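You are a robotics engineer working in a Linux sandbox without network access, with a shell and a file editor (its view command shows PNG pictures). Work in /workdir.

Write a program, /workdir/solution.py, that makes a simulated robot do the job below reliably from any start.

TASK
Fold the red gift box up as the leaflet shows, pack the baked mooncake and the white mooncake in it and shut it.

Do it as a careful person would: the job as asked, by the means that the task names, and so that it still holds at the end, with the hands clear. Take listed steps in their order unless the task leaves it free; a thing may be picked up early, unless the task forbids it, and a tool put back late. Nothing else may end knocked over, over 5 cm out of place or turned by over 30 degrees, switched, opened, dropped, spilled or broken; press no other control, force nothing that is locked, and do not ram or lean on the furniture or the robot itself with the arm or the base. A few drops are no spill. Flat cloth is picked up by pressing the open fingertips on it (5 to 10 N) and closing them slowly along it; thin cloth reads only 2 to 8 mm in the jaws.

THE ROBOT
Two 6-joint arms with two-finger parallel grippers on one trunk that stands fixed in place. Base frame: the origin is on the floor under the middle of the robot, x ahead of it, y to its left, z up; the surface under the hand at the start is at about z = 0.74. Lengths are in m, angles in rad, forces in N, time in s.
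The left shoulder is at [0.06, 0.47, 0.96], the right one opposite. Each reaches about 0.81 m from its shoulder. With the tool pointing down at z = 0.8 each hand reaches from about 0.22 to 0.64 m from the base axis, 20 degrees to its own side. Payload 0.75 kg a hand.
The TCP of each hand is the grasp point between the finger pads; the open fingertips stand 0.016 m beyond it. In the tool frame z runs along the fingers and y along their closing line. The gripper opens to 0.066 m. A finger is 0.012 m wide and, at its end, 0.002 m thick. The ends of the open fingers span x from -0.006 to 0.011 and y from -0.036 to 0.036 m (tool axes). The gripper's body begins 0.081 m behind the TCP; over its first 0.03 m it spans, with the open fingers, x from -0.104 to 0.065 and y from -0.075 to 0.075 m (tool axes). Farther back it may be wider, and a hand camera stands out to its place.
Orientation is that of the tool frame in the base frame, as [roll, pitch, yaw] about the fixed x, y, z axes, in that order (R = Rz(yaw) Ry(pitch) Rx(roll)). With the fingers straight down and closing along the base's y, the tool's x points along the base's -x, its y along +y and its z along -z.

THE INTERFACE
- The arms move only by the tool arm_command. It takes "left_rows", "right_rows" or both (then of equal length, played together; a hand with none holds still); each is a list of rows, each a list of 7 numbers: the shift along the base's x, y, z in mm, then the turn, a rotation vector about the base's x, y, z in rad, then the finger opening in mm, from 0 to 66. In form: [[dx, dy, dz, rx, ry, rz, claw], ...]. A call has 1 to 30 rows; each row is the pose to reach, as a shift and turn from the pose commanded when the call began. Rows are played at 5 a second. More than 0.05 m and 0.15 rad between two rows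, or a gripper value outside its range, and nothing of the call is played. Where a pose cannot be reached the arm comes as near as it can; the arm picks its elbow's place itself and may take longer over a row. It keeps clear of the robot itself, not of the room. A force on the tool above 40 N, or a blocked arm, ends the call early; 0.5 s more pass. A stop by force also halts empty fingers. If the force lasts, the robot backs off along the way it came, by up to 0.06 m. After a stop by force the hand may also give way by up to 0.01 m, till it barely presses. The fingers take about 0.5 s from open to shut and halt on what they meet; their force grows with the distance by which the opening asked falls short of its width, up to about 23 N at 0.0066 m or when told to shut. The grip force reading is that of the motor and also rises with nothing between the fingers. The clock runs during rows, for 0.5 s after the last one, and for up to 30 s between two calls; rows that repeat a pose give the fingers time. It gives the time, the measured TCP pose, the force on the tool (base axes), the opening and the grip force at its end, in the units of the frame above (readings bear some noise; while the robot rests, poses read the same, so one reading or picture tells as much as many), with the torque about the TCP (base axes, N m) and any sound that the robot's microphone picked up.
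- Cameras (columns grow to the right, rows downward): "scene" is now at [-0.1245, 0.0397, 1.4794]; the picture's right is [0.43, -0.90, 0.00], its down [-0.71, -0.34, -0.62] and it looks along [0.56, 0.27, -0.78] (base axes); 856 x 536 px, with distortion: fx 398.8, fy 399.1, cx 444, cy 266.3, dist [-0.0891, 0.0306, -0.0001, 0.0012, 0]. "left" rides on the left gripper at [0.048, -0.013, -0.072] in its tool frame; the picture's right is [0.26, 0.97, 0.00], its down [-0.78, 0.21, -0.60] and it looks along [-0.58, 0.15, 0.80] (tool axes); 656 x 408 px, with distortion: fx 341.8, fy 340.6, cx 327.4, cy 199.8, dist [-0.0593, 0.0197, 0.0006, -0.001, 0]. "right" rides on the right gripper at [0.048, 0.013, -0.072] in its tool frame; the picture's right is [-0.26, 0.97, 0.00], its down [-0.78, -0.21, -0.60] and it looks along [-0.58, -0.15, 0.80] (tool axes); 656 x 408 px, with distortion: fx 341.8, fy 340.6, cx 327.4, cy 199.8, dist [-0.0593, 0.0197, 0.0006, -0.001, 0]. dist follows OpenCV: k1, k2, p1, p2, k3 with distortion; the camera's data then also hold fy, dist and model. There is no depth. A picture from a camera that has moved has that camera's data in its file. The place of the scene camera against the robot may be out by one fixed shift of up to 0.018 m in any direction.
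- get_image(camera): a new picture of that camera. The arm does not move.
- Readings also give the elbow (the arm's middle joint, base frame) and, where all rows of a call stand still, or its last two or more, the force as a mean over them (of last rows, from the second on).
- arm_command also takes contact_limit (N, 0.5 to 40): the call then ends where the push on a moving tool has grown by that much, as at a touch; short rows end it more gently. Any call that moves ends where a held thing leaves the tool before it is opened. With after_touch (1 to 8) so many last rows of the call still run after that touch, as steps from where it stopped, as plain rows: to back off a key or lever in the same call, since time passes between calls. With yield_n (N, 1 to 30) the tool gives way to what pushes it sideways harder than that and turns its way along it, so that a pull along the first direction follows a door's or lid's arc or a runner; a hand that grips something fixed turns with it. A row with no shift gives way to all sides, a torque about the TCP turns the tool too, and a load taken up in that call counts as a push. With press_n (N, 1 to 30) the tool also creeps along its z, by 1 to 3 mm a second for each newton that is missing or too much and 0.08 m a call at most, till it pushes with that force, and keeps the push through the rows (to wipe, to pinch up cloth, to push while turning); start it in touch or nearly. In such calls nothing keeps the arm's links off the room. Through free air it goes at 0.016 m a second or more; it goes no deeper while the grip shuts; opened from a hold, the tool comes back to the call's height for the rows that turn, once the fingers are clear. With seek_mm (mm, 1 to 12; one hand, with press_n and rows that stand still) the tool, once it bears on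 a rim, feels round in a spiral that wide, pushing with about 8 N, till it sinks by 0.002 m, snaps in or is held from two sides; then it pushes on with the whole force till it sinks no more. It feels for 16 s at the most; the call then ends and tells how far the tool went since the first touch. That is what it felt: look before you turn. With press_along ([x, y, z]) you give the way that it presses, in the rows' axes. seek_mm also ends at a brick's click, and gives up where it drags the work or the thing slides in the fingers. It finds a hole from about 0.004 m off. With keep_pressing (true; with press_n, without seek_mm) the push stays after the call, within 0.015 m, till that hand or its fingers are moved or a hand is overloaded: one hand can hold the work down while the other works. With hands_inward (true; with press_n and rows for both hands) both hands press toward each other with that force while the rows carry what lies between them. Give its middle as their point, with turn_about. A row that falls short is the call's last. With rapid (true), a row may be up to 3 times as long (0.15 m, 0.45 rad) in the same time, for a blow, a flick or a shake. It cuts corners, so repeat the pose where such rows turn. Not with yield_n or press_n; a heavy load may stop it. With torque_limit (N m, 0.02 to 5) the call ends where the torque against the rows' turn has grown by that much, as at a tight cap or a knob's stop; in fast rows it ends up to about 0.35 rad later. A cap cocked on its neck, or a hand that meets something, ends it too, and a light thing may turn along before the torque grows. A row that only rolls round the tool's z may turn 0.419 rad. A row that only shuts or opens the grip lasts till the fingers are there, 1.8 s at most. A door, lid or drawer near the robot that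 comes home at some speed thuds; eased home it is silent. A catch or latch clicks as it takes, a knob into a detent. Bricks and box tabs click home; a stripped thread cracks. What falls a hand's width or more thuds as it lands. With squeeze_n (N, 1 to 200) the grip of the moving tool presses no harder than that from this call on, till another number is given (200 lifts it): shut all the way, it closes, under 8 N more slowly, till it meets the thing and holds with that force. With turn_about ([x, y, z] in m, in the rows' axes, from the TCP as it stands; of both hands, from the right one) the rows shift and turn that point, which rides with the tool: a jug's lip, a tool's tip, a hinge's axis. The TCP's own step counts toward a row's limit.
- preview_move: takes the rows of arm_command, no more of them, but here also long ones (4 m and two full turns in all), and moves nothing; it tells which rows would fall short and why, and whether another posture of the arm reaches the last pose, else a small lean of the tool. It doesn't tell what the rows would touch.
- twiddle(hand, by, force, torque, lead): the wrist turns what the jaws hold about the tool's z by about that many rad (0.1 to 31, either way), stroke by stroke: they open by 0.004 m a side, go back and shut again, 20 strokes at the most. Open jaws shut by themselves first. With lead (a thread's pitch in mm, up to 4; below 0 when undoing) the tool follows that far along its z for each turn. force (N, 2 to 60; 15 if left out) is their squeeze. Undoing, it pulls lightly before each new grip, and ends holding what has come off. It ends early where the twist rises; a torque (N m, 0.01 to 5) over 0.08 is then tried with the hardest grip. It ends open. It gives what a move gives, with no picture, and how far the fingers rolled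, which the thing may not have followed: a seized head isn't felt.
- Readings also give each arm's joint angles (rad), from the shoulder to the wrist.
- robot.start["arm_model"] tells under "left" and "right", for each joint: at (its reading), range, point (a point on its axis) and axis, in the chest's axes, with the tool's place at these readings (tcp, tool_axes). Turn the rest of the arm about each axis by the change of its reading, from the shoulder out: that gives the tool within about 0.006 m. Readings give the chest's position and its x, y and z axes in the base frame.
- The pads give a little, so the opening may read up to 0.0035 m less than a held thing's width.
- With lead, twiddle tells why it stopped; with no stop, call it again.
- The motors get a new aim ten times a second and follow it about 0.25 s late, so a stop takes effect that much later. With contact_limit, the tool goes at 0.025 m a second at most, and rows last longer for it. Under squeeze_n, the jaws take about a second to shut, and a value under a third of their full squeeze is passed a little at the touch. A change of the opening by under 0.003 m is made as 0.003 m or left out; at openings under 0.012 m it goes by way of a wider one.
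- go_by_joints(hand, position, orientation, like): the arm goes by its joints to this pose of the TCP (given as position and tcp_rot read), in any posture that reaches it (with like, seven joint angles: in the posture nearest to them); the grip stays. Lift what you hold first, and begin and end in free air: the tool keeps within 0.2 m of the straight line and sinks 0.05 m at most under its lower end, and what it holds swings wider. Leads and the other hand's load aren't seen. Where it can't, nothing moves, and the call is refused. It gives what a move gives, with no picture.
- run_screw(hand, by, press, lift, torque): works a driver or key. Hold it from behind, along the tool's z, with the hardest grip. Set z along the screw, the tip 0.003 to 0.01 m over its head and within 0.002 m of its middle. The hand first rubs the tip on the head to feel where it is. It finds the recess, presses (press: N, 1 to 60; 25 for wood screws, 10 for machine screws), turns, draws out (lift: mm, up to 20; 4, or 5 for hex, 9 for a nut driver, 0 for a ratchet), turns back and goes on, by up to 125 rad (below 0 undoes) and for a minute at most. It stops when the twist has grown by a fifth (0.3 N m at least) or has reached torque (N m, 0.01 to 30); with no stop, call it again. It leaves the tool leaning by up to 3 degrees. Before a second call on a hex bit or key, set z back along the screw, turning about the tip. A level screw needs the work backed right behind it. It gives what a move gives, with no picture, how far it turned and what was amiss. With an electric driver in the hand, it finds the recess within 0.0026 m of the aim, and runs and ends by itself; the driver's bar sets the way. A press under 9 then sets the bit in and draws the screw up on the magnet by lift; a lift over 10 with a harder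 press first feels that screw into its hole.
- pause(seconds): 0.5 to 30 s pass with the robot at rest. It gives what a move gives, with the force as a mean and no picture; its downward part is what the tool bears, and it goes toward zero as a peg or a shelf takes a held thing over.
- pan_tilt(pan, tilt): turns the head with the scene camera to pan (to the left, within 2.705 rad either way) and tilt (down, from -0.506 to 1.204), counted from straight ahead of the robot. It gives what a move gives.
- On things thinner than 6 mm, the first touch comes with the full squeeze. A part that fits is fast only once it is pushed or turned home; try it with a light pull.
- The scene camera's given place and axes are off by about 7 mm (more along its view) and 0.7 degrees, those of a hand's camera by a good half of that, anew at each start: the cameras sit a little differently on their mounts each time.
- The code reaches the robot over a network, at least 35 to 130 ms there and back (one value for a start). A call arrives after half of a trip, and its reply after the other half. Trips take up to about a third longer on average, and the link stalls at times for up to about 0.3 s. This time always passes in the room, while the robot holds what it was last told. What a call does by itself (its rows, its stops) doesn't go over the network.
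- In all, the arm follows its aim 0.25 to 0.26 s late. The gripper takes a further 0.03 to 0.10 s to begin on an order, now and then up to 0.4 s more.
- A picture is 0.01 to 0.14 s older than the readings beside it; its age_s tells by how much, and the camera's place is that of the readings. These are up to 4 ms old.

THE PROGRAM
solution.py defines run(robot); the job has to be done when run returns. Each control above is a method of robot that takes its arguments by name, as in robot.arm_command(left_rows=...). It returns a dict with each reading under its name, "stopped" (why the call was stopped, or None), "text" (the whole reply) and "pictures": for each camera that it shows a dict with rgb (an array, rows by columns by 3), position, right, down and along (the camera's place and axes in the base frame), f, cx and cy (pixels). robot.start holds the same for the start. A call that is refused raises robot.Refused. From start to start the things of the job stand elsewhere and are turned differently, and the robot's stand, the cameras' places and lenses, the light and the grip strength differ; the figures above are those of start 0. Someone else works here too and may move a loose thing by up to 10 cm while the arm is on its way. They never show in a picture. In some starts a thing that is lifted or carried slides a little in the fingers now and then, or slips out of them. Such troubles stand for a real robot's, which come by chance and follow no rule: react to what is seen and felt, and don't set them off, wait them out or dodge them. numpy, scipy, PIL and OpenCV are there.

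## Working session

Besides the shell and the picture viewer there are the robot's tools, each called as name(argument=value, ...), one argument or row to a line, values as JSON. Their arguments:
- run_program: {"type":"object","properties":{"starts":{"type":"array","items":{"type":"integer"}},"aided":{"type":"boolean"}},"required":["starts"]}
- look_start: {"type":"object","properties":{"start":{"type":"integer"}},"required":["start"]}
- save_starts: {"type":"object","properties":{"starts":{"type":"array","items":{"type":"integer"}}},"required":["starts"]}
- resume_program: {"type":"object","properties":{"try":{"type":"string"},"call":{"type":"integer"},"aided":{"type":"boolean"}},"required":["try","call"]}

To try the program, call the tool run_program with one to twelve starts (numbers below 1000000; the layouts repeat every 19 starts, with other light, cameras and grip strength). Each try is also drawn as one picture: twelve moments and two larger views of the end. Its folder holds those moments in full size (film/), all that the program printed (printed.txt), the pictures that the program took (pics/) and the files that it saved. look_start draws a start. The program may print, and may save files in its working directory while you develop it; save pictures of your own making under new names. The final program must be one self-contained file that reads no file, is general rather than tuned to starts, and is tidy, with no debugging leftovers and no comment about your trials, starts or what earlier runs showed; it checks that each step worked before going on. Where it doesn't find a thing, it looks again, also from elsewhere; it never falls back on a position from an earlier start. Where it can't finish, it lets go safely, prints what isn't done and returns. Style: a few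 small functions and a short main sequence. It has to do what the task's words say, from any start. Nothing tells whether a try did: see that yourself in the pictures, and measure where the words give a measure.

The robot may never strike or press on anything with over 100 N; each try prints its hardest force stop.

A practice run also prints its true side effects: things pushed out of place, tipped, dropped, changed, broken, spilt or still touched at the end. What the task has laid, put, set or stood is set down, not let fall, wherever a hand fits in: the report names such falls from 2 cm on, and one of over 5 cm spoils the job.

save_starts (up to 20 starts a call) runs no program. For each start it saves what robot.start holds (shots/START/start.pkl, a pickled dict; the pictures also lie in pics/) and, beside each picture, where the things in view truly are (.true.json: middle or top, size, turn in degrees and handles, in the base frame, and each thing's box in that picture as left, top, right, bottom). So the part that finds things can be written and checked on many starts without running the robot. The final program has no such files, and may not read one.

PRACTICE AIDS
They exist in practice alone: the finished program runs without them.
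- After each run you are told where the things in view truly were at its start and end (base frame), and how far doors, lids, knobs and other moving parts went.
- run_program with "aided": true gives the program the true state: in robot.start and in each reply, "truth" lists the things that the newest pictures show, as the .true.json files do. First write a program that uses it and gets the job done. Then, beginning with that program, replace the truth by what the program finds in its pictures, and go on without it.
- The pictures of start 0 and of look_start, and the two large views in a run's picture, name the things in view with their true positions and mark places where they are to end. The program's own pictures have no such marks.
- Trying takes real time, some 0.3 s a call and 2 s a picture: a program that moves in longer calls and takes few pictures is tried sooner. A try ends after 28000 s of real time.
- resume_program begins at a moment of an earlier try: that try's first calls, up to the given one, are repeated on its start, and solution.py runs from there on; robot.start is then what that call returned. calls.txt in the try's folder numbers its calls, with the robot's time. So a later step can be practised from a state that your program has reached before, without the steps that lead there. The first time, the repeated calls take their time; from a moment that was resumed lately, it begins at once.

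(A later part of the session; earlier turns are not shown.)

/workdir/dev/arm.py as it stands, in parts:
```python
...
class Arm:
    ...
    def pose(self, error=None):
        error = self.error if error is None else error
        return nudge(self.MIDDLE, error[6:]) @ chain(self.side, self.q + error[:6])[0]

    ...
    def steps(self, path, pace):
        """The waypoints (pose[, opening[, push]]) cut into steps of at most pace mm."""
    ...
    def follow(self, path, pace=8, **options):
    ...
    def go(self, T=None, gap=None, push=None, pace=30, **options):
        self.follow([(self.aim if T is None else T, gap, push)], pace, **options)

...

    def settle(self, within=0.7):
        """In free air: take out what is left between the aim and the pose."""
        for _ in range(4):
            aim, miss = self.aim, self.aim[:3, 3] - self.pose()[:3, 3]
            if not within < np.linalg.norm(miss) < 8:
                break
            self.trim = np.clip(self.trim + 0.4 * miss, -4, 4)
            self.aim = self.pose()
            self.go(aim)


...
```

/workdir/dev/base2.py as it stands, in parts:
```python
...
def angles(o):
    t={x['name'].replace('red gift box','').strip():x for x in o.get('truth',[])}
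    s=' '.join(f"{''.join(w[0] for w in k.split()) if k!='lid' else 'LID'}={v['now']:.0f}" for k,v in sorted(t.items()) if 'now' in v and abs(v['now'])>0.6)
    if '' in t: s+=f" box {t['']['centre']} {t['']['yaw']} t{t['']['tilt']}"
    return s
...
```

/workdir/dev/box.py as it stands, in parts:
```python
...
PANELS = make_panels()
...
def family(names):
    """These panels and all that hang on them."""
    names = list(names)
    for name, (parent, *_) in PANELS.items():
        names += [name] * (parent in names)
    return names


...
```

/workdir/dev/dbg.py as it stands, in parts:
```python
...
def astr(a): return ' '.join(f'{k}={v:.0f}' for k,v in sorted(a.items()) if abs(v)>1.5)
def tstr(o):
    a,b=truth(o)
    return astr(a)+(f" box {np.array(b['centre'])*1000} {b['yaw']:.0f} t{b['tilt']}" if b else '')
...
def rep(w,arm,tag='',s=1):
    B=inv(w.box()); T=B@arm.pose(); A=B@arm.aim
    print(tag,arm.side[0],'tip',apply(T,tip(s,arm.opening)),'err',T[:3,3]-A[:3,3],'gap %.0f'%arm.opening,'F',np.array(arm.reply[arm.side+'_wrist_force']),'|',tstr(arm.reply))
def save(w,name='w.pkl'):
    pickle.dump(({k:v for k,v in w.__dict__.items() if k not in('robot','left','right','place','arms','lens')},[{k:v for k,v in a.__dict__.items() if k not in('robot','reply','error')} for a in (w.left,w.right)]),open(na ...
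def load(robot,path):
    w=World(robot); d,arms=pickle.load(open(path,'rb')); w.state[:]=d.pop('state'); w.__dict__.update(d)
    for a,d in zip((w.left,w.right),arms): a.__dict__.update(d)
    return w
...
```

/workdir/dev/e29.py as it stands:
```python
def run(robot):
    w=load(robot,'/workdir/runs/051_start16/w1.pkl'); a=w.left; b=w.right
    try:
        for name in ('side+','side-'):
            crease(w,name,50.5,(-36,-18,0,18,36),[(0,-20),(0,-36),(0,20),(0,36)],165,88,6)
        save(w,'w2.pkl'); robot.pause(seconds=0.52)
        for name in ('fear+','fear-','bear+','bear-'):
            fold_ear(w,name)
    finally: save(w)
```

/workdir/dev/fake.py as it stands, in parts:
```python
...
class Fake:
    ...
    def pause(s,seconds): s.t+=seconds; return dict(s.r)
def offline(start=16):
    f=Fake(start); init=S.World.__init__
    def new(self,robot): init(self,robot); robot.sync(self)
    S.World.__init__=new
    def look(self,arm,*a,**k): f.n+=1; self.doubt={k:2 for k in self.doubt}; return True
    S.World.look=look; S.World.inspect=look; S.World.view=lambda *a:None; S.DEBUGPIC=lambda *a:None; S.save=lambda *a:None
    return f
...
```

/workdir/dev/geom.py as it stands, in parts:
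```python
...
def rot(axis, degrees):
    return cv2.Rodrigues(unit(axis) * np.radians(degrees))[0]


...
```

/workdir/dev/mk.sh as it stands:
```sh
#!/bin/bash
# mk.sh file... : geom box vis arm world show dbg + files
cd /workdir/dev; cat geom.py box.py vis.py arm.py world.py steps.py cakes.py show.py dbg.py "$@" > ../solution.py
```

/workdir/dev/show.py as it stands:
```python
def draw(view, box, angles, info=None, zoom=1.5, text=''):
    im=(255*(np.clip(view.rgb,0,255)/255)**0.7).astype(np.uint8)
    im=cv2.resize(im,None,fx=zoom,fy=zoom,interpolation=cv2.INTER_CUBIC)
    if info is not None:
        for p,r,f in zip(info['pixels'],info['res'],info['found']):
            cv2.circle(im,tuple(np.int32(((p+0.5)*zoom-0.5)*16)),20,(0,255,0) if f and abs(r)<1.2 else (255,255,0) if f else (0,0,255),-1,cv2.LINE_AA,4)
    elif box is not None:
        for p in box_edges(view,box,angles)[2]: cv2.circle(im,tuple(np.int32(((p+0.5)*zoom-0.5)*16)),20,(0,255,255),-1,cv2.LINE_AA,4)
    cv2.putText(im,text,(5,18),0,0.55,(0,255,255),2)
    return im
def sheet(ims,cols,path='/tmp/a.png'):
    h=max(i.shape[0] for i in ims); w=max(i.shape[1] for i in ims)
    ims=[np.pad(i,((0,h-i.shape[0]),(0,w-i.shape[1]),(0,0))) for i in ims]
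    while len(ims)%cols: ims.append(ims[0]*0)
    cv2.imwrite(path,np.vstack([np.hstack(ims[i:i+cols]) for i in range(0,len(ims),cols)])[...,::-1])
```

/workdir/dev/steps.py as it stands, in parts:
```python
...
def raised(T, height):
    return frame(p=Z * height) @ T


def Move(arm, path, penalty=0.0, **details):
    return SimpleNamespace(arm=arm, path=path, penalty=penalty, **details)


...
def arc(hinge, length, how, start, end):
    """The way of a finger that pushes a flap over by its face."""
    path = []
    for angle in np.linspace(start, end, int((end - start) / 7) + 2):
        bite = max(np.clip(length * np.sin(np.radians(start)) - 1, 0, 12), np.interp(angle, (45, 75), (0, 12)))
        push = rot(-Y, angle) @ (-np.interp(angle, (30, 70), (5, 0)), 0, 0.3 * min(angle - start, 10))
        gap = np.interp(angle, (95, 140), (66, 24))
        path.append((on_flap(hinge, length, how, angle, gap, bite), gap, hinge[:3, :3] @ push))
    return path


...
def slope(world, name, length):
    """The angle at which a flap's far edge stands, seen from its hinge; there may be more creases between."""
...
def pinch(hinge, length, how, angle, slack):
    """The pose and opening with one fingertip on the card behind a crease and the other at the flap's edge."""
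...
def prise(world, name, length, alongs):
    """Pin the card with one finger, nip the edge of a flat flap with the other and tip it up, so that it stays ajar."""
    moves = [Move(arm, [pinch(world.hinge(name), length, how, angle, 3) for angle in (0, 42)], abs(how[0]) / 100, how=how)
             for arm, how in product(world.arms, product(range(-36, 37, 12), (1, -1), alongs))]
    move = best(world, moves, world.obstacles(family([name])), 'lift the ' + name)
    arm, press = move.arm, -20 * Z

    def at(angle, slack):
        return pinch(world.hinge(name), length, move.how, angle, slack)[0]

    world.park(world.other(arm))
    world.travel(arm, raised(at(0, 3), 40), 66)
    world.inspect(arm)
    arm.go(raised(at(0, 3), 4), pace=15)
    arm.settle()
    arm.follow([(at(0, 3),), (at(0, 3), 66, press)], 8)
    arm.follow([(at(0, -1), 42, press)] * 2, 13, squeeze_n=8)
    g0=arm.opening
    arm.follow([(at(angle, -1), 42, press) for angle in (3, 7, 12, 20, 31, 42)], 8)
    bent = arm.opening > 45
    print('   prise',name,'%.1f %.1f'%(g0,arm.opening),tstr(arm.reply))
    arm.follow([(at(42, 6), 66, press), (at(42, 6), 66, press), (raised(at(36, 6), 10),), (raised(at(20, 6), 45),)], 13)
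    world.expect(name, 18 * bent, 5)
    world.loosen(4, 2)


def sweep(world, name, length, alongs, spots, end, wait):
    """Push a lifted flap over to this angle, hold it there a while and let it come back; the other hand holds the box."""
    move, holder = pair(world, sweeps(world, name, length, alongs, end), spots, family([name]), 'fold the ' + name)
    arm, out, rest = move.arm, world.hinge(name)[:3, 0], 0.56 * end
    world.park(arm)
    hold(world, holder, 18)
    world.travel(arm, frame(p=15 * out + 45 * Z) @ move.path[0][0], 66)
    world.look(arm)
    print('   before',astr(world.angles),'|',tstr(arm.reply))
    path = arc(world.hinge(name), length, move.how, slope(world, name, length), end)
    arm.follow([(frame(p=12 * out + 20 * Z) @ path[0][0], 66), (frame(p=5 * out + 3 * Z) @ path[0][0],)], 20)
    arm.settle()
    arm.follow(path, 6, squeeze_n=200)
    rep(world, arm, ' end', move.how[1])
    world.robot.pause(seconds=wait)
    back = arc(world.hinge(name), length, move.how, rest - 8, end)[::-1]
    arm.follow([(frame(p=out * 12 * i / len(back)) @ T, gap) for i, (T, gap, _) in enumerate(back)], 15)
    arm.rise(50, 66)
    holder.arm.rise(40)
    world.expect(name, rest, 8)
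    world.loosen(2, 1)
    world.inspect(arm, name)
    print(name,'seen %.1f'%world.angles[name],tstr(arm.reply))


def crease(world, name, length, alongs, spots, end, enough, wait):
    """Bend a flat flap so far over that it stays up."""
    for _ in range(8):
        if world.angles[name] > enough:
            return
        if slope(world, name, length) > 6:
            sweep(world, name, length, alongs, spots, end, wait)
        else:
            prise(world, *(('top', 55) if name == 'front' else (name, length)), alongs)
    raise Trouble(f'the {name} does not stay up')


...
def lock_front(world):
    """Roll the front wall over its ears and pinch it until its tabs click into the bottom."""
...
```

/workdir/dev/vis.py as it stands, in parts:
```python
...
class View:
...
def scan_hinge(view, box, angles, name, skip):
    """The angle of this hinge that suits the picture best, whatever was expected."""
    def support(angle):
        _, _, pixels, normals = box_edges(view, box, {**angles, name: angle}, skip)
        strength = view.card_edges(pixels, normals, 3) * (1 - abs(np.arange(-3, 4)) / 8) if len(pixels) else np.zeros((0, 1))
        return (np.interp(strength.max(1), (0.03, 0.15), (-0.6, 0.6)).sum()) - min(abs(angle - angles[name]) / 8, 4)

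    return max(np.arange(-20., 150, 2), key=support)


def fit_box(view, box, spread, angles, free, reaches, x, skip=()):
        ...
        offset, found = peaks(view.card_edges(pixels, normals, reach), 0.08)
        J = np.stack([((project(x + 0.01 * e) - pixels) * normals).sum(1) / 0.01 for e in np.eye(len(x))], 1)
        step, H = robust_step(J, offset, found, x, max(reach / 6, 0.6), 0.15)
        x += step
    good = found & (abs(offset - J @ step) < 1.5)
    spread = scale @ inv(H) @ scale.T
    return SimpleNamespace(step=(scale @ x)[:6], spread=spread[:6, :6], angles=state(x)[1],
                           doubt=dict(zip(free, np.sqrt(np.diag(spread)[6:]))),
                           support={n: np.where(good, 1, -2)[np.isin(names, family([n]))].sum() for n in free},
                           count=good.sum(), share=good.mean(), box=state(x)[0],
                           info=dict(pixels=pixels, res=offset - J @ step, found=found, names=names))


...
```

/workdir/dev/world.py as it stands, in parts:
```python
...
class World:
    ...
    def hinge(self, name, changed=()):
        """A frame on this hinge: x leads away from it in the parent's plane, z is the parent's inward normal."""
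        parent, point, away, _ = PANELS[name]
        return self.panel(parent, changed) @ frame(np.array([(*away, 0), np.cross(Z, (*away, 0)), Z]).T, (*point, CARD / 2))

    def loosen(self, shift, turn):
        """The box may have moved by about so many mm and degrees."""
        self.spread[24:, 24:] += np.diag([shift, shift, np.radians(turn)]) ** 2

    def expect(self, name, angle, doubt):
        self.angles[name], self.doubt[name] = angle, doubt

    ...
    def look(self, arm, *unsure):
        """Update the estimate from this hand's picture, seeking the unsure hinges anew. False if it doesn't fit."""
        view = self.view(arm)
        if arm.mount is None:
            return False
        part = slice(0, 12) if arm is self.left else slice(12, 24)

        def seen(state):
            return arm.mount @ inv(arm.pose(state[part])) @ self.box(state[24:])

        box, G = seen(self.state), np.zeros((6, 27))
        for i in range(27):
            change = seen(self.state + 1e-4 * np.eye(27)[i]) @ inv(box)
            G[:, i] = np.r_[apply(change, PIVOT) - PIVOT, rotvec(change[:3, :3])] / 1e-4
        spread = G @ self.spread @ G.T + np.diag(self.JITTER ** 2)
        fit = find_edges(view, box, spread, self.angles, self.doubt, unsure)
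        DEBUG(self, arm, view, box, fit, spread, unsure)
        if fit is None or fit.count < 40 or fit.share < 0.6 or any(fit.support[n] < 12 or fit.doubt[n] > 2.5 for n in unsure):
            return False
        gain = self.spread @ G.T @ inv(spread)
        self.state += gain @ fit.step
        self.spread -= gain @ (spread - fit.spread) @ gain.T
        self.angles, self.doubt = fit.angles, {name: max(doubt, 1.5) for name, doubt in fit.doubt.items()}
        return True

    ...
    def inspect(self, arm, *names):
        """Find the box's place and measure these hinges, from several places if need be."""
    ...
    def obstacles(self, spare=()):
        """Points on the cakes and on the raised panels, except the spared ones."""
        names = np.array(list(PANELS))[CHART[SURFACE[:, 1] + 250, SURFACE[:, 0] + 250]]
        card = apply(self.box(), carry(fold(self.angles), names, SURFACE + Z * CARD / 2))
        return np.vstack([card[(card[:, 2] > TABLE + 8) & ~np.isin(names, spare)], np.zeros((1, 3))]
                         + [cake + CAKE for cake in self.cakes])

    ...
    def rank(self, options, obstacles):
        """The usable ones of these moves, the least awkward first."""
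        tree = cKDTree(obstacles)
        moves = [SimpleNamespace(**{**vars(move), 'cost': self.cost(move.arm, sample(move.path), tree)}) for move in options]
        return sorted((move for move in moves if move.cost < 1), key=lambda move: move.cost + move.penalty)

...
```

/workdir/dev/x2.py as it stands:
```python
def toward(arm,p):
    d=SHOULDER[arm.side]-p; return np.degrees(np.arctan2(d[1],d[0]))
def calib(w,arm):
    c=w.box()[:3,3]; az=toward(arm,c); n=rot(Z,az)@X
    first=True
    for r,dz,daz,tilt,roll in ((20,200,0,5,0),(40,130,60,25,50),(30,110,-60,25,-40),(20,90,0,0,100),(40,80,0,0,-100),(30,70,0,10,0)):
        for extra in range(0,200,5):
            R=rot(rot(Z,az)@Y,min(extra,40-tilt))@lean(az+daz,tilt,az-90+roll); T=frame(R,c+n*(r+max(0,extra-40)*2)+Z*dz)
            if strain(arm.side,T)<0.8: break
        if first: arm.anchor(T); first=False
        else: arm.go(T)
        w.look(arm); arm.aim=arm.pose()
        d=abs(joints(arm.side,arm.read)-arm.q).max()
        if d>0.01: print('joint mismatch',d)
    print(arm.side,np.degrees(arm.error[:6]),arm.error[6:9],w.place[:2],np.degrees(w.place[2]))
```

```bash
cd /workdir; python3 - <<'E'
import re
p='dev/arm.py'; s=open(p).read()
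s=s.replace('''    def settle(self, within=0.7):''','''    def insist(self, direction, most):
        """Push harder along this direction, with at most so many N, until the hand has got to its aim."""
        for _ in range(5):
            miss = (self.aim[:3, 3] - self.pose()[:3, 3]) @ direction
            more = min(0.9 * miss, most - self.push @ direction)
            if more < 1:
                break
            self.go(push=self.push + more * direction, pace=4)
        return miss

    def settle(self, within=0.7):''')
open(p,'w').write(s)
p='dev/steps.py'; s=open(p).read()
s=s.replace("0.3 * min(angle - start, 10))","min(0.3 * (angle - start), 0.08 * angle))")
s=s.replace('''    rep(world, arm, ' end', move.how[1])
''','''    rep(world, arm, ' end', move.how[1])
    arm.insist(world.hinge(name)[:3, :3] @ rot(-Y, end) @ Z, 30)
    rep(world, arm, ' end', move.how[1]); print(arm.push)
''')
s=s.replace('''    world.expect(name, rest, 8)
''','''    for part in family([name]):
        world.expect(part, world.angles[part], 3)
    world.expect(name, rest, 8)
''')
open(p,'w').write(s)
E
sed -i 's/165,88,6/162,85,3/' dev/e29.py; dev/mk.sh x2.py e29.py; python3 dev/fake.py | tail -3
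```

```text
   in l tip [-72.1  15.4  21.6] err [-3.   1.2 -4. ] gap 13 F [0.  1.  0.2] | 
bear- seen 92.4 
sim 264.31999999999994 calls 117 cpu 11.757014989852905
```

resume_program(
  try="051_start16",
  call=296,
  aided=true,
)

```text
start 16: the program crashed; ended at 384 s after 46 calls; force stops 0; side effects: none; picture: runs/055_start16/film.png
truly, at the start (base frame, m): red gift box middle [0.441, 0.205, 0.741], turned -12.0 degrees; baked mooncake middle [0.414, -0.09, 0.755], turned -27.0 degrees; red gift box inside top [0.441, 0.207, 0.743], turned -12.0 degrees; white mooncake middle [0.461, -0.22, 0.755], turned -89.0 degrees; red gift box left front ear middle [0.32, 0.152, 0.741], turned to -0.0 degrees (shut 90.0, open 0.0); red gift box left side middle [0.336, 0.228, 0.741], turned to -0.0 degrees (shut 90.0, open 0.0); red gift box front wall middle [0.425, 0.13, 0.741], turned to -0.0 degrees (shut 90.0, open 0.0); red gift box wall top middle [0.419, 0.102, 0.741], turned to -0.0 degrees (shut 90.0, open 0.0); red gift box inner wall middle [0.413, 0.074, 0.741], turned to -0.0 degrees (shut 90.0, open 0.0); red gift box left back ear middle [0.353, 0.303, 0.741], turned to 0.0 degrees (shut 90.0, open 0.0); red gift box back wall middle [0.457, 0.281, 0.741], turned to -0.0 degrees (shut 90.0, open 0.0); red gift box left lid wing middle [0.381, 0.373, 0.741], turned to 0.0 degrees (shut 90.0, open 0.0); red gift box right front ear middle [0.529, 0.107, 0.741], turned to -0.0 degrees (shut 90.0, open 0.0); red gift box right side middle [0.546, 0.183, 0.741], turned to -0.0 degrees (shut 90.0, open 0.0); red gift box lid middle [0.473, 0.351, 0.741], turned to -0.0 degrees (shut 90.0, open 0.0); red gift box right back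 ear middle [0.562, 0.258, 0.741], turned to 0.0 degrees (shut 90.0, open 0.0)
truly, at the end (base frame, m): red gift box middle [0.384, 0.056, 0.741], turned 2.0 degrees; baked mooncake middle [0.537, -0.177, 0.755], turned -27.0 degrees; red gift box inside top [0.384, 0.057, 0.743], turned 2.0 degrees; white mooncake middle [0.461, -0.22, 0.755], turned -89.0 degrees; red gift box front wall middle [0.388, -0.022, 0.742], turned to 0.0 degrees (shut 90.0, open 0.0); red gift box right side middle [0.465, 0.059, 0.767], turned to 92.3 degrees (shut 90.0, open 0.0); red gift box wall top middle [0.389, -0.051, 0.742], turned to -0.0 degrees (shut 90.0, open 0.0); red gift box right back ear middle [0.478, 0.131, 0.768], turned to -34.4 degrees (shut 90.0, open 0.0); red gift box right front ear middle [0.486, -0.012, 0.768], turned to -37.8 degrees (shut 90.0, open 0.0); red gift box inner wall middle [0.39, -0.079, 0.742], turned to -0.0 degrees (shut 90.0, open 0.0); red gift box back wall middle [0.381, 0.133, 0.742], turned to 0.0 degrees (shut 90.0, open 0.0); red gift box right lid wing middle [0.473, 0.211, 0.742], turned to 0.2 degrees (shut 90.0, open 0.0); red gift box left side middle [0.277, 0.051, 0.742], turned to 0.2 degrees (shut 90.0, open 0.0); red gift box lid middle [0.378, 0.205, 0.742], turned to -0.0 degrees (shut 90.0, open 0.0); red gift box left front ear middle [0.281, -0.026, 0.742], turned to 0.2 degrees (shut 90.0, open 0.0); red gift box left back ear middle [0.274, 0.128, 0.742], turned to 0.3 degrees (shut 90.0, open 0.0)
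truly, parts that move: red gift box left front ear turns from 90 (shut) to 0 (open) degrees: -0 at the start, -0 to 0.3 on the way, 0.2 at the end; red gift box left side turns from 90 (shut) to 0 (open) degrees: -0 at the start, -0 to 0.2 on the way, 0.2 at the end; red gift box front wall turns from 90 (shut) to 0 (open) degrees: -0 at the start, -0 to 0.2 on the way, 0 at the end; red gift box wall top turns from 90 (shut) to 0 (open) degrees: -0 at the start, -0 to -0 on the way, -0 at the end; red gift box inner wall turns from 90 (shut) to 0 (open) degrees: -0 at the start, -0 to -0 on the way, -0 at the end; red gift box left back ear turns from 90 (shut) to 0 (open) degrees: 0 at the start, 0 to 0.3 on the way, 0.3 at the end; red gift box back wall turns from 90 (shut) to 0 (open) degrees: -0 at the start, -0 to 0.3 on the way, 0 at the end; red gift box left lid wing turns from 90 (shut) to 0 (open) degrees: 0 at the start, 0 to 0.1 on the way, 0.1 at the end
  plan lift the side+ | l cost 0.80 tilt 12 az 80 cam 90
   prise side+ 62.4 41.3 side+=13 box [408.  54. 741.] 0 t0
  plan lift the side+ | l cost 0.80 tilt 12 az 80 cam 90
   prise side+ 59.3 46.8 side+=45 box [395.  57. 741.] 1 t0
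  plan fold the side+ | l cost 0.69 tilt 41 az 79 cam -81 | r cost 0.49 tilt 30 az -99 cam 81
   before side+=21 | side+=20 box [389.  57. 741.] 2 t0
 end l tip [52.6  0.3 25.4] err [7.  0.4 6.9] gap 24 F [ 6.2 -1.1 12.8] | bear+=-22 fear+=-22 side+=145 box [387.  58. 741.] 3 t0
 end l tip [47.5  0.4 17.9] err [ 1.7  0.5 -0.4] gap 25 F [ 9.2 -3.9 17.4] | bear+=-64 fear+=-69 side+=158 box [387.  58. 741.] 3 t0
[ -9.3  -0.3 -28.5]
look 4 l n 198 share 0.75 step [-5.3 -2.  -1.8] [ 0.1  0.2 -0.3] bear+=2 side+=117
look 6 l n 187 share 0.66 step [-1.8  3.   1.7] [-0.   0.2 -0.2] bear+=2 side+=93
Traceback (most recent call last):
  File "solution.py", line 1176, in run
    crease(w,name,50.5,(-36,-18,0,18,36),[(0,-20),(0,-36),(0,20),(0,36)],162,85,3)
    ~~~~~~^^^^^^^^^^^^^^^^^^^^^^^^^^^^^^^^^^^^^^^^^^^^^^^^^^^^^^^^^^^^^^^^^^^^^^^^
  File "solution.py", line 917, in crease
    sweep(world, name, length, alongs, spots, end, wait)
    ~~~~~^^^^^^^^^^^^^^^^^^^^^^^^^^^^^^^^^^^^^^^^^^^^^^^
  File "solution.py", line 907, in sweep
    world.inspect(arm, name)
    ~~~~~~~~~~~~~^^^^^^^^^^^
  File "solution.py", line 662, in inspect
    raise Trouble(f"cannot make out the box's {' and '.join(names) or 'place'}")
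<run_path>.Trouble: cannot make out the box's side+
```

```bash
cd /workdir; python3 - <<'E'
p='dev/vis.py'; s=open(p).read()
s=s.replace("return max(np.arange(-20., 150, 2), key=support)","return max(np.arange(-46., 150, 2), key=support)")
s=s.replace("support={n: np.where(good, 1, -2)[np.isin(names, family([n]))].sum() for n in free},","support={n: np.where(good, 1, -2)[names == n].sum() for n in PANELS},")
open(p,'w').write(s)
p='dev/world.py'; s=open(p).read()
s=s.replace('''        if fit is None or fit.count < 40 or fit.share < 0.6 or any(fit.support[n] < 12 or fit.doubt[n] > 2.5 for n in unsure):
            return False
''','''        if fit is None or fit.count < 40 or fit.share < 0.65:
            return False
        vague = [n for n in unsure if sum(fit.support[m] for m in family([n])) < 12 or fit.doubt[n] > 2.5]
        if unsure and unsure[0] in vague:
            return False
''')
s=s.replace('''        self.angles, self.doubt = fit.angles, {name: max(doubt, 1.5) for name, doubt in fit.doubt.items()}
''','''        self.angles.update({name: angle for name, angle in fit.angles.items() if name not in vague})
        self.doubt.update({name: max(doubt, 1.5) for name, doubt in fit.doubt.items() if name not in vague})
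''')
s=s.replace('''"""Update the estimate from this hand's picture, seeking the unsure hinges anew. False if it doesn't fit."""''','''"""Update the estimate from this hand's picture, seeking the unsure hinges anew; the first one must show."""''')
open(p,'w').write(s)
p='dev/steps.py'; s=open(p).read()
s=s.replace('''    for part in family([name]):
        world.expect(part, world.angles[part], 3)
    world.expect(name, rest, 8)
    world.loosen(2, 1)
    world.inspect(arm, name)
''','''    ears = family([name])[1:] * name.startswith('side')
    for ear in ears:
        world.expect(ear, -12, 6)
    world.expect(name, rest, 8)
    world.loosen(2, 1)
    world.inspect(arm, name, *ears)
''')
s=s.replace("print(name,'seen %.1f'%world.angles[name],tstr(arm.reply))\n\n\ndef crease","print(name,'seen',astr(world.angles),'|',tstr(arm.reply))\n\n\ndef crease")
s=s.replace('''    world.expect(name, 18 * bent, 5)
    world.loosen(4, 2)
''','''    world.expect(name, 18 if bent else 5, 5)
    world.loosen(6, 2)
    world.inspect(arm, name)
''')
s=s.replace("rest = move.arm, world.hinge(name)[:3, 0], 0.56 * end","rest = move.arm, world.hinge(name)[:3, 0], 0.58 * end")
open(p,'w').write(s)
E
sed -i 's/162,85,3/149,82,3/' dev/e29.py; dev/mk.sh x2.py e29.py; python3 dev/fake.py | tail -1
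```

```text
sim 263.1199999999999 calls 117 cpu 10.10418176651001
```

resume_program(
  try="051_start16",
  call=296,
  aided=true,
)

```text
start 16: the program ran to its end; ended at 657 s after 160 calls; force stops 0; side effects: none; picture: runs/056_start16/film.png
truly, at the start (base frame, m): red gift box middle [0.441, 0.205, 0.741], turned -12.0 degrees; baked mooncake middle [0.414, -0.09, 0.755], turned -27.0 degrees; red gift box inside top [0.441, 0.207, 0.743], turned -12.0 degrees; white mooncake middle [0.461, -0.22, 0.755], turned -89.0 degrees; red gift box left front ear middle [0.32, 0.152, 0.741], turned to -0.0 degrees (shut 90.0, open 0.0); red gift box left side middle [0.336, 0.228, 0.741], turned to -0.0 degrees (shut 90.0, open 0.0); red gift box front wall middle [0.425, 0.13, 0.741], turned to -0.0 degrees (shut 90.0, open 0.0); red gift box wall top middle [0.419, 0.102, 0.741], turned to -0.0 degrees (shut 90.0, open 0.0); red gift box inner wall middle [0.413, 0.074, 0.741], turned to -0.0 degrees (shut 90.0, open 0.0); red gift box left back ear middle [0.353, 0.303, 0.741], turned to 0.0 degrees (shut 90.0, open 0.0); red gift box back wall middle [0.457, 0.281, 0.741], turned to -0.0 degrees (shut 90.0, open 0.0); red gift box left lid wing middle [0.381, 0.373, 0.741], turned to 0.0 degrees (shut 90.0, open 0.0); red gift box right front ear middle [0.529, 0.107, 0.741], turned to -0.0 degrees (shut 90.0, open 0.0); red gift box right side middle [0.546, 0.183, 0.741], turned to -0.0 degrees (shut 90.0, open 0.0); red gift box lid middle [0.473, 0.351, 0.741], turned to -0.0 degrees (shut 90.0, open 0.0); red gift box right back ear middle [0.562, 0.258, 0.741], turned to 0.0 degrees (shut 90.0, open 0.0)
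truly, at the end (base frame, m): red gift box middle [0.392, 0.051, 0.741], turned 0.0 degrees; baked mooncake middle [0.537, -0.177, 0.755], turned -27.0 degrees; red gift box inside top [0.392, 0.053, 0.743], turned 0.0 degrees; white mooncake middle [0.461, -0.22, 0.755], turned -89.0 degrees; red gift box right back ear middle [0.447, 0.098, 0.769], turned to 92.5 degrees (shut 90.0, open 0.0); red gift box right side middle [0.476, 0.052, 0.767], turned to 85.7 degrees (shut 90.0, open 0.0); red gift box right front ear middle [0.447, 0.005, 0.769], turned to 92.7 degrees (shut 90.0, open 0.0); red gift box left back ear middle [0.336, 0.099, 0.77], turned to 90.0 degrees (shut 90.0, open 0.0); red gift box back wall middle [0.392, 0.128, 0.742], turned to 0.0 degrees (shut 90.0, open 0.0); red gift box front wall middle [0.393, -0.026, 0.742], turned to 0.0 degrees (shut 90.0, open 0.0); red gift box left front ear middle [0.337, 0.004, 0.77], turned to 93.2 degrees (shut 90.0, open 0.0); red gift box left side middle [0.308, 0.051, 0.767], turned to 83.4 degrees (shut 90.0, open 0.0); red gift box left lid wing middle [0.297, 0.202, 0.742], turned to 0.1 degrees (shut 90.0, open 0.0); red gift box wall top middle [0.393, -0.055, 0.742], turned to -0.0 degrees (shut 90.0, open 0.0); red gift box lid middle [0.392, 0.2, 0.742], turned to 0.0 degrees (shut 90.0, open 0.0); red gift box inner wall middle [0.393, -0.084, 0.742], turned to -0.0 degrees (shut 90.0, open 0.0)
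truly, parts that move: red gift box left front ear turns from 90 (shut) to 0 (open) degrees: -0 at the start, -27.9 to 167.4 on the way, 93.2 at the end; red gift box left side turns from 90 (shut) to 0 (open) degrees: -0 at the start, -0 to 146.9 on the way, 83.4 at the end; red gift box front wall turns from 90 (shut) to 0 (open) degrees: -0 at the start, -0 to 0.2 on the way, 0 at the end; red gift box wall top turns from 90 (shut) to 0 (open) degrees: -0 at the start, -0 to -0 on the way, -0 at the end; red gift box inner wall turns from 90 (shut) to 0 (open) degrees: -0 at the start, -0 to -0 on the way, -0 at the end; red gift box left back ear turns from 90 (shut) to 0 (open) degrees: 0 at the start, -27.9 to 165.5 on the way, 90 at the end; red gift box back wall turns from 90 (shut) to 0 (open) degrees: -0 at the start, -0 to 0.2 on the way, 0 at the end; red gift box left lid wing turns from 90 (shut) to 0 (open) degrees: 0 at the start, 0 to 0.1 on the way, 0.1 at the end
0 bear-=-12 fear+=172 fear-=-12 side+=90 side-=84 box [398.  51. 741.] -1 t0
look 11 r n 282 share 0.77 step [ 1.2 -0.8 -1. ] [-0.   0.1 -0.1] bear+=-12 bear-=-12 fear+=94 fear-=-14 side+=85 side-=83
look 12 r n 195 share 0.77 step [-1.4 -0.   0. ] [ 0.2  0.4 -0.1] bear+=-11 bear-=-12 fear+=94 fear-=-12 side+=85 side-=83
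fear+ seen 94.5 bear+=-10 bear-=-12 fear+=93 fear-=-12 side+=85 side-=84 box [398.  50. 741.] 0 t0
  plan fold the fear- | r cost 0.44 tilt 10 az -118 cam 146 | l cost 0.28 tilt 40 az 81 cam -99
   in r tip [-68.1 -32.7  32.1] err [ 1.  -0.2  2.3] gap 29 F [-4.7 -9.6  1. ] | bear+=-10 bear-=-12 fear+=93 fear-=98 side+=85 side-=81 box [397.  53. 741.] -1 t0
fear- seen 53.8 bear+=-10 bear-=-12 fear+=93 fear-=54 side+=85 side-=80 box [398.  53. 741.] -1 t0
   in r tip [-83.2 -12.7  28.7] err [1.4 1.3 3.6] gap 18 F [-2.  -3.1  1.8] | bear+=-10 bear-=-12 fear+=93 fear-=159 side+=85 side-=88 box [398.  52. 741.] -1 t0
look 19 r n 272 share 0.71 step [-0.1  0.1 -0.2] [-0.1 -0.   0. ] bear+=-11 bear-=-12 fear+=93 fear-=92 side+=83 side-=90
fear- seen 92.3 bear+=-10 bear-=-12 fear+=93 fear-=93 side+=85 side-=84 box [398.  52. 741.] -1 t0
  plan fold the bear+ | l cost 0.49 tilt 18 az 89 cam 146 | r cost 0.77 tilt 15 az -99 cam 81
   in l tip [44.  42.8 28.1] err [-1.  -3.9  0.9] gap 30 F [-4.7  1.3  1.2] | bear+=107 bear-=-12 fear+=93 fear-=93 side+=80 side-=84 box [395.  55. 741.] 1 t0
bear+ seen 58.7 bear+=59 bear-=-12 fear+=93 fear-=93 side+=77 side-=84 box [395.  55. 741.] 1 t0
   in l tip [68.  14.7 26.3] err [1.4 0.5 0.3] gap 18 F [-5.3  6.   1.9] | bear+=159 bear-=-12 fear+=93 fear-=93 side+=84 side-=84 box [395.  55. 741.] 1 t0
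bear+ seen 93.1 bear+=93 bear-=-12 fear+=93 fear-=93 side+=86 side-=84 box [395.  55. 741.] 1 t0
  plan fold the bear- | l cost 0.32 tilt 10 az 124 cam -146 | r cost 0.92 tilt 30 az -99 cam 81
   in l tip [-44.5  48.2  28.8] err [ 0.5  1.  -1. ] gap 27 F [-3.5  4.6  1.4] | bear+=92 bear-=99 fear+=93 fear-=93 side+=86 side-=80 box [394.  54. 741.] 1 t0
bear- seen 55.1 bear+=92 bear-=55 fear+=93 fear-=93 side+=86 side-=78 box [394.  54. 741.] 1 t0
   in l tip [-56.2  17.   26.9] err [ 4.1  1.9 -0.3] gap 30 F [-1.1  5.6  2.3] | bear+=92 bear-=145 fear+=93 fear-=93 side+=86 side-=83 box [394.  54. 741.] 1 t0
look 25 l n 251 share 0.72 step [ 0.1 -0.1 -0.6] [-0.  -0.2  0.3] bear+=93 bear-=91 fear+=93 fear-=93 side+=84 side-=89
bear- seen 89.6 bear+=92 bear-=90 fear+=93 fear-=93 side+=86 side-=83 box [394.  54. 741.] 1 t0
```

```bash
cd /workdir; tail -2 runs/056_start16/calls.txt; grep -n pause runs/056_start16/calls.txt | head -20; cat > dev/e32.py <<'E'
def run(robot):
    w=load(robot,'/workdir/runs/056_start16/w.pkl'); a=w.left; b=w.right
    try:
        w.expect('top',0,2); w.expect('inner',0,2)
        crease(w,'front',106.2,(0,-15,15),[(0,15),(0,0),(0,-15)],88,30,2)
        save(w,'w2.pkl'); robot.pause(seconds=0.52)
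        lock_front(w)
    finally: save(w)
E
dev/mk.sh x2.py e32.py; python3 dev/fake.py | tail -1
```

```text
455 654.5 s get_image
456 656.9 s arm_command
296:296 293.5 s pause
324:324 348.2 s pause
352:352 412.8 s pause
358:358 424.2 s pause
367:367 451.0 s pause
374:374 467.7 s pause
395:395 517.5 s pause
402:402 533.0 s pause
421:421 581.7 s pause
428:428 597.4 s pause
442:442 629.0 s pause
449:449 644.2 s pauseTraceback (most recent call last):
  File "/workdir/dev/fake.py", line 39, in <module>
    f=offline(); t=time.time(); S.run(f); print('sim',f.t,'calls',f.n,'cpu',time.time()-t)
                                ~~~~~^^^
  File "/workdir/solution.py", line 1182, in run
    crease(w,'front',106.2,(0,-15,15),[(0,15),(0,0),(0,-15)],88,30,2)
    ~~~~~~^^^^^^^^^^^^^^^^^^^^^^^^^^^^^^^^^^^^^^^^^^^^^^^^^^^^^^^^^^^
  File "/workdir/solution.py", line 925, in crease
    prise(world, *(('top', 55) if name == 'front' else (name, length)), alongs)
    ~~~~~^^^^^^^^^^^^^^^^^^^^^^^^^^^^^^^^^^^^^^^^^^^^^^^^^^^^^^^^^^^^^^^^^^^^^^
  File "/workdir/solution.py", line 864, in prise
    move = best(world, moves, world.obstacles(family([name])), 'lift the ' + name)
  File "/workdir/solution.py", line 804, in best
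    raise Trouble(f'no room to {what}')
solution.Trouble: no room to lift the top
```

```bash
cd /workdir; cat > /tmp/m1.py <<'E'
import sys; sys.path.insert(0,'/workdir/dev'); sys.path.insert(0,'/workdir')
import fake, solution as S, numpy as np
from itertools import product
f=fake.offline(); w=S.load(f,'/workdir/runs/051_start16/w1.pkl'); w.cakes=[]
for name,L,alongs in (('top',55,(0,-15,15)),('side+',50.5,(-36,-18,0,18,36)),('side-',50.5,(-36,-18,0,18,36)),('flap',42.1,(0,-40,40)),('wing+',42.1,(0,)),('wing-',42.1,(0,))):
    print(name)
    for cx,edge in ((335,185),(380,250),(420,320)):
        t=''
        for cy in range(-150,251,25):
            w.edge=edge; w.place[:]=cx,cy,0
            moves=[S.Move(arm,[S.pinch(w.hinge(name),L,how,angle,3) for angle in (0,36)],abs(how[0])/100,how=how) for arm,how in product(w.arms,product(range(-36,37,12),(1,-1),alongs))]
            m=w.rank(moves,w.obstacles())
            t+=' %4d:%s'%(cy,'%s%.1f'%(m[0].arm.side[0],m[0].cost+m[0].penalty) if m else ' -- ')
        print(cx,t)
E
python3 /tmp/m1.py
```

```text
top
335  -150:r0.2 -125:r0.3 -100:r0.2  -75:r0.2  -50:r0.3  -25:r0.4    0:r0.5   25:r0.6   50:r0.7   75:r0.9  100:l0.7  125:l0.6  150:l0.5  175:l0.5  200:l0.5  225:l0.4  250:l0.3
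380  -150:r0.2 -125:r0.2 -100:r0.2  -75:r0.3  -50:r0.4  -25:r0.5    0:r0.6   25:r0.7   50:r0.9   75:r1.0  100:l0.9  125:l0.8  150:l0.6  175:l0.5  200:l0.4  225:l0.4  250:l0.3
420  -150:r0.2 -125:r0.3 -100:r0.4  -75:r0.4  -50:r0.5  -25:r0.6    0:r0.7   25:r0.8   50:r1.0   75:r1.1  100:l1.1  125:l0.9  150:l0.8  175:l0.6  200:l0.5  225:l0.4  250:l0.3
side+
335  -150:r0.4 -125:r0.4 -100:r0.4  -75:r0.5  -50:r0.6  -25:r0.7    0:l0.7   25:l0.7   50:l0.6   75:l0.5  100:l0.4  125:l0.4  150:l0.4  175:l0.4  200:l0.4  225:l0.4  250:l0.3
380  -150:r0.5 -125:r0.5 -100:r0.6  -75:r0.7  -50:r0.8  -25:r0.8    0:r1.0   25:l0.8   50:l0.8   75:l0.7  100:l0.6  125:l0.5  150:l0.5  175:l0.5  200:l0.5  225:l0.5  250:l0.4
420  -150:r0.6 -125:r0.7 -100:r0.8  -75:r0.8  -50:r0.9  -25:r1.1    0:l1.1   25:l1.1   50:l0.9   75:l0.8  100:l0.8  125:l0.7  150:l0.6  175:l0.5  200:l0.5  225:l0.6  250:l0.5
side-
335  -150: --  -125: --  -100: --   -75: --   -50: --   -25: --     0: --    25: --    50: --    75: --   100: --   125: --   150: --   175: --   200: --   225: --   250: -- 
380  -150:r0.2 -125:r0.2 -100:r0.2  -75:r0.3  -50:r0.4  -25:r0.5    0:l0.5   25:l0.5   50:l0.4   75:l0.3  100:l0.2  125:l0.2  150:l0.2  175:l0.2  200:l0.2  225:l0.2  250:l0.2
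420  -150:r0.2 -125:r0.3 -100:r0.3  -75:r0.4  -50:r0.5  -25:r0.5    0:l0.6   25:l0.5   50:l0.5   75:l0.4  100:l0.3  125:l0.3  150:l0.2  175:l0.2  200:l0.2  225:l0.2  250:l0.2
flap
335  -150:l0.6 -125:l0.5 -100:l0.4  -75:l0.3  -50:l0.2  -25:l0.2    0:l0.2   25:l0.1   50:l0.1   75:l0.1  100:l0.1  125:l0.1  150:l0.6  175:l0.7  200: --   225: --   250: -- 
380  -150:l0.7 -125:l0.6 -100:l0.5  -75:l0.4  -50:l0.3  -25:l0.2    0:l0.2   25:l0.2   50:l0.2   75:l0.2  100:l0.1  125:l0.1  150:l0.1  175:l0.5  200: --   225: --   250: -- 
420  -150:l0.9 -125:l0.7 -100:l0.6  -75:l0.5  -50:l0.4  -25:l0.3    0:l0.2   25:l0.2   50:l0.2   75:l0.2  100:l0.1  125:l0.1  150:l0.1  175:l0.1  200: --   225: --   250: -- 
wing+
335  -150:l0.8 -125:l0.7 -100:l0.6  -75:l0.5  -50:l0.4  -25:l0.3    0:l0.4   25:l0.5   50:l0.4   75:l0.3  100:l0.3  125:l0.4  150:l0.4  175:l0.4  200:l0.3  225:l0.4  250:l0.7
380  -150:l1.0 -125:l0.9 -100:l0.7  -75:l0.7  -50:l0.6  -25:l0.5    0:l0.4   25:l0.4   50:l0.5   75:l0.5  100:l0.4  125:l0.4  150:l0.5  175:l0.5  200:l0.5  225:l0.4  250:l0.7
420  -150:l1.2 -125:l1.0 -100:l1.0  -75:l0.8  -50:l0.7  -25:l0.7    0:l0.6   25:l0.5   50:l0.5   75:l0.5  100:l0.6  125:l0.5  150:l0.5  175:l0.5  200:l0.6  225:l0.6  250:l0.8
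wing-
335  -150: --  -125: --  -100: --   -75: --   -50: --   -25: --     0: --    25: --    50: --    75: --   100: --   125: --   150: --   175: --   200: --   225: --   250: -- 
380  -150:l0.6 -125:l0.5 -100:l0.4  -75:l0.3  -50:l0.3  -25:l0.2    0:l0.2   25:l0.3   50:l0.2   75:l0.2  100:l0.2  125:l0.3  150:l0.3  175:l0.4  200:l0.4  225:l0.5  250:l0.6
420  -150:l0.7 -125:l0.6 -100:l0.5  -75:l0.4  -50:l0.4  -25:l0.3    0:l0.2   25:l0.2   50:l0.2   75:l0.3  100:l0.2  125:l0.2  150:l0.2  175:l0.3  200:l0.3  225:l0.4  250:l0.4
```

```bash
cd /workdir; cat > /tmp/m2.py <<'E'
import sys; sys.path.insert(0,'/workdir/dev'); sys.path.insert(0,'/workdir')
import fake, solution as S, numpy as np
from itertools import product
f=fake.offline(); w=S.load(f,'/workdir/runs/056_start16/w.pkl'); w.cakes=[]
name,L,alongs='top',55,(0,-15,15)
for amax in (18,22,26,30,34):
        t=''
        for cy in range(-50,201,25):
            w.place[:]=392,cy,0
            moves=[S.Move(arm,[S.pinch(w.hinge(name),L,how,angle,3) for angle in (0,amax)],abs(how[0])/100,how=how) for arm,how in product(w.arms,product(range(-36,37,12),(1,-1),alongs))]
            m=w.rank(moves,w.obstacles())
            t+=' %4d:%s'%(cy,'%s%.1f'%(m[0].arm.side[0],m[0].cost+m[0].penalty) if m else ' -- ')
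        print(amax,t)
E
python3 /tmp/m2.py
```

```text
18   -50:r0.3  -25:r0.3    0:r0.4   25:r0.5   50:r0.6   75:r0.7  100:r0.9  125:l0.8  150:l0.7  175:l0.5  200:l0.4
22   -50:r0.6  -25:r0.6    0:r0.6   25:r0.6   50:r0.7   75:r0.9  100:l1.0  125:l0.8  150:l0.7  175:l0.6  200:l0.6
26   -50:r0.9  -25:r0.9    0:r0.9   25:r0.9   50:r0.9   75:r1.0  100:l1.1  125:l0.9  150:l0.9  175:l0.9  200:l0.9
30   -50:r0.9  -25:r0.9    0:r0.9   25:r0.9   50:r1.0   75:r1.2  100:l1.2  125:l1.0  150:l1.0  175:l1.0  200:l1.0
34   -50:r0.9  -25:r0.9    0:r0.9   25:r0.9   50:r1.0   75:r1.2  100: --   125:l0.9  150:l0.9  175:l1.0  200:l1.0
```

```bash
cd /workdir; python3 - <<'E'
p='dev/steps.py'; s=open(p).read()
s=s.replace("for angle in (0, 42)]","for angle in (0, 32)]").replace("(3, 7, 12, 20, 31, 42)","(3, 7, 12, 18, 25, 32, 32)")
s=s.replace("arm.follow([(at(42, 6), 66, press), (at(42, 6), 66, press), (raised(at(36, 6), 10),), (raised(at(20, 6), 45),)], 13)","arm.follow([(at(32, 6), 66, press), (at(32, 6), 66, press), (raised(at(28, 6), 10),), (raised(at(20, 6), 45),)], 13)")
s=s.replace("world.expect(name, 18 if bent else 5, 5)","world.expect(name, 13 if bent else 4, 5)")
s=s.replace("if slope(world, name, length) > 6:","if np.radians(slope(world, name, length)) * length > 5:")
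s=s.replace("    world.inspect(arm, name)\n\n\ndef sweep","    world.inspect(arm, name)\n    print('   prised',astr(world.angles),'|',tstr(arm.reply))\n\n\ndef sweep")
open(p,'w').write(s)
E
dev/mk.sh x2.py e32.py; python3 dev/fake.py | grep -v ' tip '
```

```text
  plan lift the top | r cost 0.86 tilt 12 az -169 cam 1
   prise top 55.0 55.0 
   prised bear+=93 bear-=90 fear+=92 fear-=93 side+=86 side-=83 top=13 | 
  plan fold the front | r cost 0.49 tilt 21 az -119 cam 178 | l cost 0.91 tilt 40 az 179 cam -1
   before bear+=93 bear-=90 fear+=92 fear-=93 side+=86 side-=83 top=13 | 
[-0.1  7.   0.2]
front seen bear+=93 bear-=90 fear+=92 fear-=93 front=51 side+=86 side-=83 top=13 | 
  plan roll the front wall over | r cost 0.71 tilt 31 az -108 cam 176 | l cost 0.55 tilt 40 az 82 cam -98
bear+=93 bear-=90 fear+=90 fear-=90 front=90 inner=90 side+=90 side-=90 top=90
sim 101.12 calls 55 cpu 4.4762914180755615
```

resume_program(
  try="056_start16",
  call=456,
  aided=true,
)

```text
start 16: the program crashed; ended at 940 s after 137 calls; force stops 0; side effects: gift box is still touched; picture: runs/057_start16/film.png
truly, at the start (base frame, m): red gift box middle [0.441, 0.205, 0.741], turned -12.0 degrees; baked mooncake middle [0.414, -0.09, 0.755], turned -27.0 degrees; red gift box inside top [0.441, 0.207, 0.743], turned -12.0 degrees; white mooncake middle [0.461, -0.22, 0.755], turned -89.0 degrees; red gift box left front ear middle [0.32, 0.152, 0.741], turned to -0.0 degrees (shut 90.0, open 0.0); red gift box left side middle [0.336, 0.228, 0.741], turned to -0.0 degrees (shut 90.0, open 0.0); red gift box front wall middle [0.425, 0.13, 0.741], turned to -0.0 degrees (shut 90.0, open 0.0); red gift box wall top middle [0.419, 0.102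, 0.741], turned to -0.0 degrees (shut 90.0, open 0.0); red gift box inner wall middle [0.413, 0.074, 0.741], turned to -0.0 degrees (shut 90.0, open 0.0); red gift box left back ear middle [0.353, 0.303, 0.741], turned to 0.0 degrees (shut 90.0, open 0.0); red gift box back wall middle [0.457, 0.281, 0.741], turned to -0.0 degrees (shut 90.0, open 0.0); red gift box left lid wing middle [0.381, 0.373, 0.741], turned to 0.0 degrees (shut 90.0, open 0.0); red gift box right front ear middle [0.529, 0.107, 0.741], turned to -0.0 degrees (shut 90.0, open 0.0); red gift box right side middle [0.546, 0.183, 0.741], turned to -0.0 degrees (shut 90.0, open 0.0); red gift box lid middle [0.473, 0.351, 0.741], turned to -0.0 degrees (shut 90.0, open 0.0); red gift box right back ear middle [0.562, 0.258, 0.741], turned to 0.0 degrees (shut 90.0, open 0.0)
truly, at the end (base frame, m): red gift box middle [0.402, 0.047, 0.741], turned 6.0 degrees; baked mooncake middle [0.537, -0.177, 0.755], turned -27.0 degrees; red gift box inside top [0.402, 0.049, 0.743], turned 6.0 degrees; white mooncake middle [0.461, -0.22, 0.755], turned -89.0 degrees; red gift box back wall middle [0.395, 0.124, 0.741], turned to 0.1 degrees (shut 90.0, open 0.0); red gift box right back ear middle [0.452, 0.099, 0.769], turned to 92.2 degrees (shut 90.0, open 0.0); red gift box left back ear middle [0.343, 0.09, 0.769], turned to 89.7 degrees (shut 90.0, open 0.0); red gift box left side middle [0.319, 0.039, 0.767], turned to 85.6 degrees (shut 90.0, open 0.0); red gift box left front ear middle [0.353, -0.007, 0.769], turned to 87.9 degrees (shut 90.0, open 0.0); red gift box right side middle [0.485, 0.055, 0.767], turned to 85.8 degrees (shut 90.0, open 0.0); red gift box lid middle [0.388, 0.196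, 0.742], turned to -0.1 degrees (shut 90.0, open 0.0); red gift box inner wall middle [0.408, -0.015, 0.8], turned to 70.5 degrees (shut 90.0, open 0.0); red gift box front wall middle [0.409, -0.02, 0.762], turned to 51.8 degrees (shut 90.0, open 0.0); red gift box wall top middle [0.41, -0.036, 0.785], turned to 29.0 degrees (shut 90.0, open 0.0); red gift box right lid wing middle [0.481, 0.207, 0.742], turned to 0.1 degrees (shut 90.0, open 0.0); red gift box left lid wing middle [0.293, 0.189, 0.742], turned to 0.1 degrees (shut 90.0, open 0.0)
truly, parts that move: red gift box left front ear turns from 90 (shut) to 0 (open) degrees: -0 at the start, -27.9 to 167.4 on the way, 87.9 at the end; red gift box left side turns from 90 (shut) to 0 (open) degrees: -0 at the start, -0 to 146.9 on the way, 85.6 at the end; red gift box front wall turns from 90 (shut) to 0 (open) degrees: -0 at the start, -0.1 to 91.6 on the way, 51.8 at the end; red gift box wall top turns from 90 (shut) to 0 (open) degrees: -0 at the start, -0 to 58.5 on the way, 29 at the end; red gift box inner wall turns from 90 (shut) to 0 (open) degrees: -0 at the start, -1.6 to 122.4 on the way, 70.5 at the end; red gift box left back ear turns from 90 (shut) to 0 (open) degrees: 0 at the start, -27.9 to 165.5 on the way, 89.7 at the end; red gift box back wall turns from 90 (shut) to 0 (open) degrees: -0 at the start, -0 to 0.2 on the way, 0.1 at the end; red gift box left lid wing turns from 90 (shut) to 0 (open) degrees: 0 at the start, 0 to 0.1 on the way, 0.1 at the end
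89 inner=100 side+=84 side-=84 top=37 box [401.  48. 741.] 6 t0
  24 r tip [  3.1 -24.5  29.1] err [ 2.9  8.7 14.1] gap 29 F [3.3 7.8 4.3] | bear+=92 bear-=90 fear+=89 fear-=89 front=89 inner=105 side+=85 side-=85 top=38 box [401.  48. 741.] 6 t0
  sq 8 r tip [  3.2 -29.6  26.3] err [ 2.9  6.3 11.4] gap 24 F [3.4 7.1 1.3] | bear+=92 bear-=90 fear+=90 fear-=90 front=89 inner=112 side+=86 side-=86 top=40 box [401.  47. 741.] 6 t0
  sq 12 r tip [  2.7 -37.7  25.8] err [ 2.5  2.1 11. ] gap 16 F [-1.4 -0.4  2.9] | bear+=92 bear-=90 fear+=90 fear-=90 front=90 inner=120 side+=87 side-=87 top=44 box [401.  47. 741.] 6 t0
  sq 16 r tip [  2.9 -43.1  25. ] err [ 2.8 -0.  10.3] gap 10 F [-1.8 -1.1  3.7] | bear+=92 bear-=90 fear+=90 fear-=90 front=90 inner=122 side+=87 side-=87 top=53 box [402.  47. 741.] 6 t0
  sq 23 r tip [  3.2 -45.1  24.6] err [ 3.  -1.   9.9] gap 8 F [2.9 4.2 5. ] | bear+=92 bear-=90 fear+=90 fear-=90 front=90 inner=121 side+=88 side-=88 top=58 box [402.  47. 741.] 6 t0
  free r tip [  0.2 -17.1  70.7] err [ 0.1 -1.6 -3.8] gap 66 F [-0.3  0.8 -3. ] | bear+=92 bear-=90 fear+=88 fear-=88 front=52 inner=71 side+=86 side-=86 top=29 box [402.  47. 741.] 6 t0
look 22 r n 73 share 0.45 step [-0.4  1.   0.6] [-0. -0.  0.] bear+=92 bear-=88 fear+=90 fear-=90 front=91 inner=90 side+=87 side-=90 top=90
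look 23 r n 233 share 0.47 step [-0.9  1.1 -0.6] [ 0.1  0.1 -0.3] bear+=92 bear-=89 fear+=89 fear-=90 front=87 inner=91 side+=90 side-=88 top=90
look 24 r n 196 share 0.44 step [-3.3 -0.5 -0.7] [-0.   0.2 -0.2] bear+=91 bear-=87 fear+=90 fear-=90 front=88 inner=90 side+=86 side-=87 top=90
look 25 r n 281 share 0.41 step [ 1.4 -1.2 -1.9] [ 0.1 -0.1  0.1] bear+=90 bear-=87 fear+=90 fear-=90 front=90 inner=90 side+=86 side-=86 top=90
look 26 r n 285 share 0.65 step [-0.8  2.1  0.8] [ 0.1  0.2 -0.1] bear+=92 bear-=89 fear+=90 fear-=90 front=92 inner=90 side+=86 side-=85 top=90
Traceback (most recent call last):
  File "solution.py", line 1185, in run
    lock_front(w)
    ~~~~~~~~~~^^^
  File "solution.py", line 1064, in lock_front
    world.inspect(arm)
    ~~~~~~~~~~~~~^^^^^
  File "solution.py", line 666, in inspect
    raise Trouble(f"cannot make out the box's {' and '.join(names) or 'place'}")
<run_path>.Trouble: cannot make out the box's place
```

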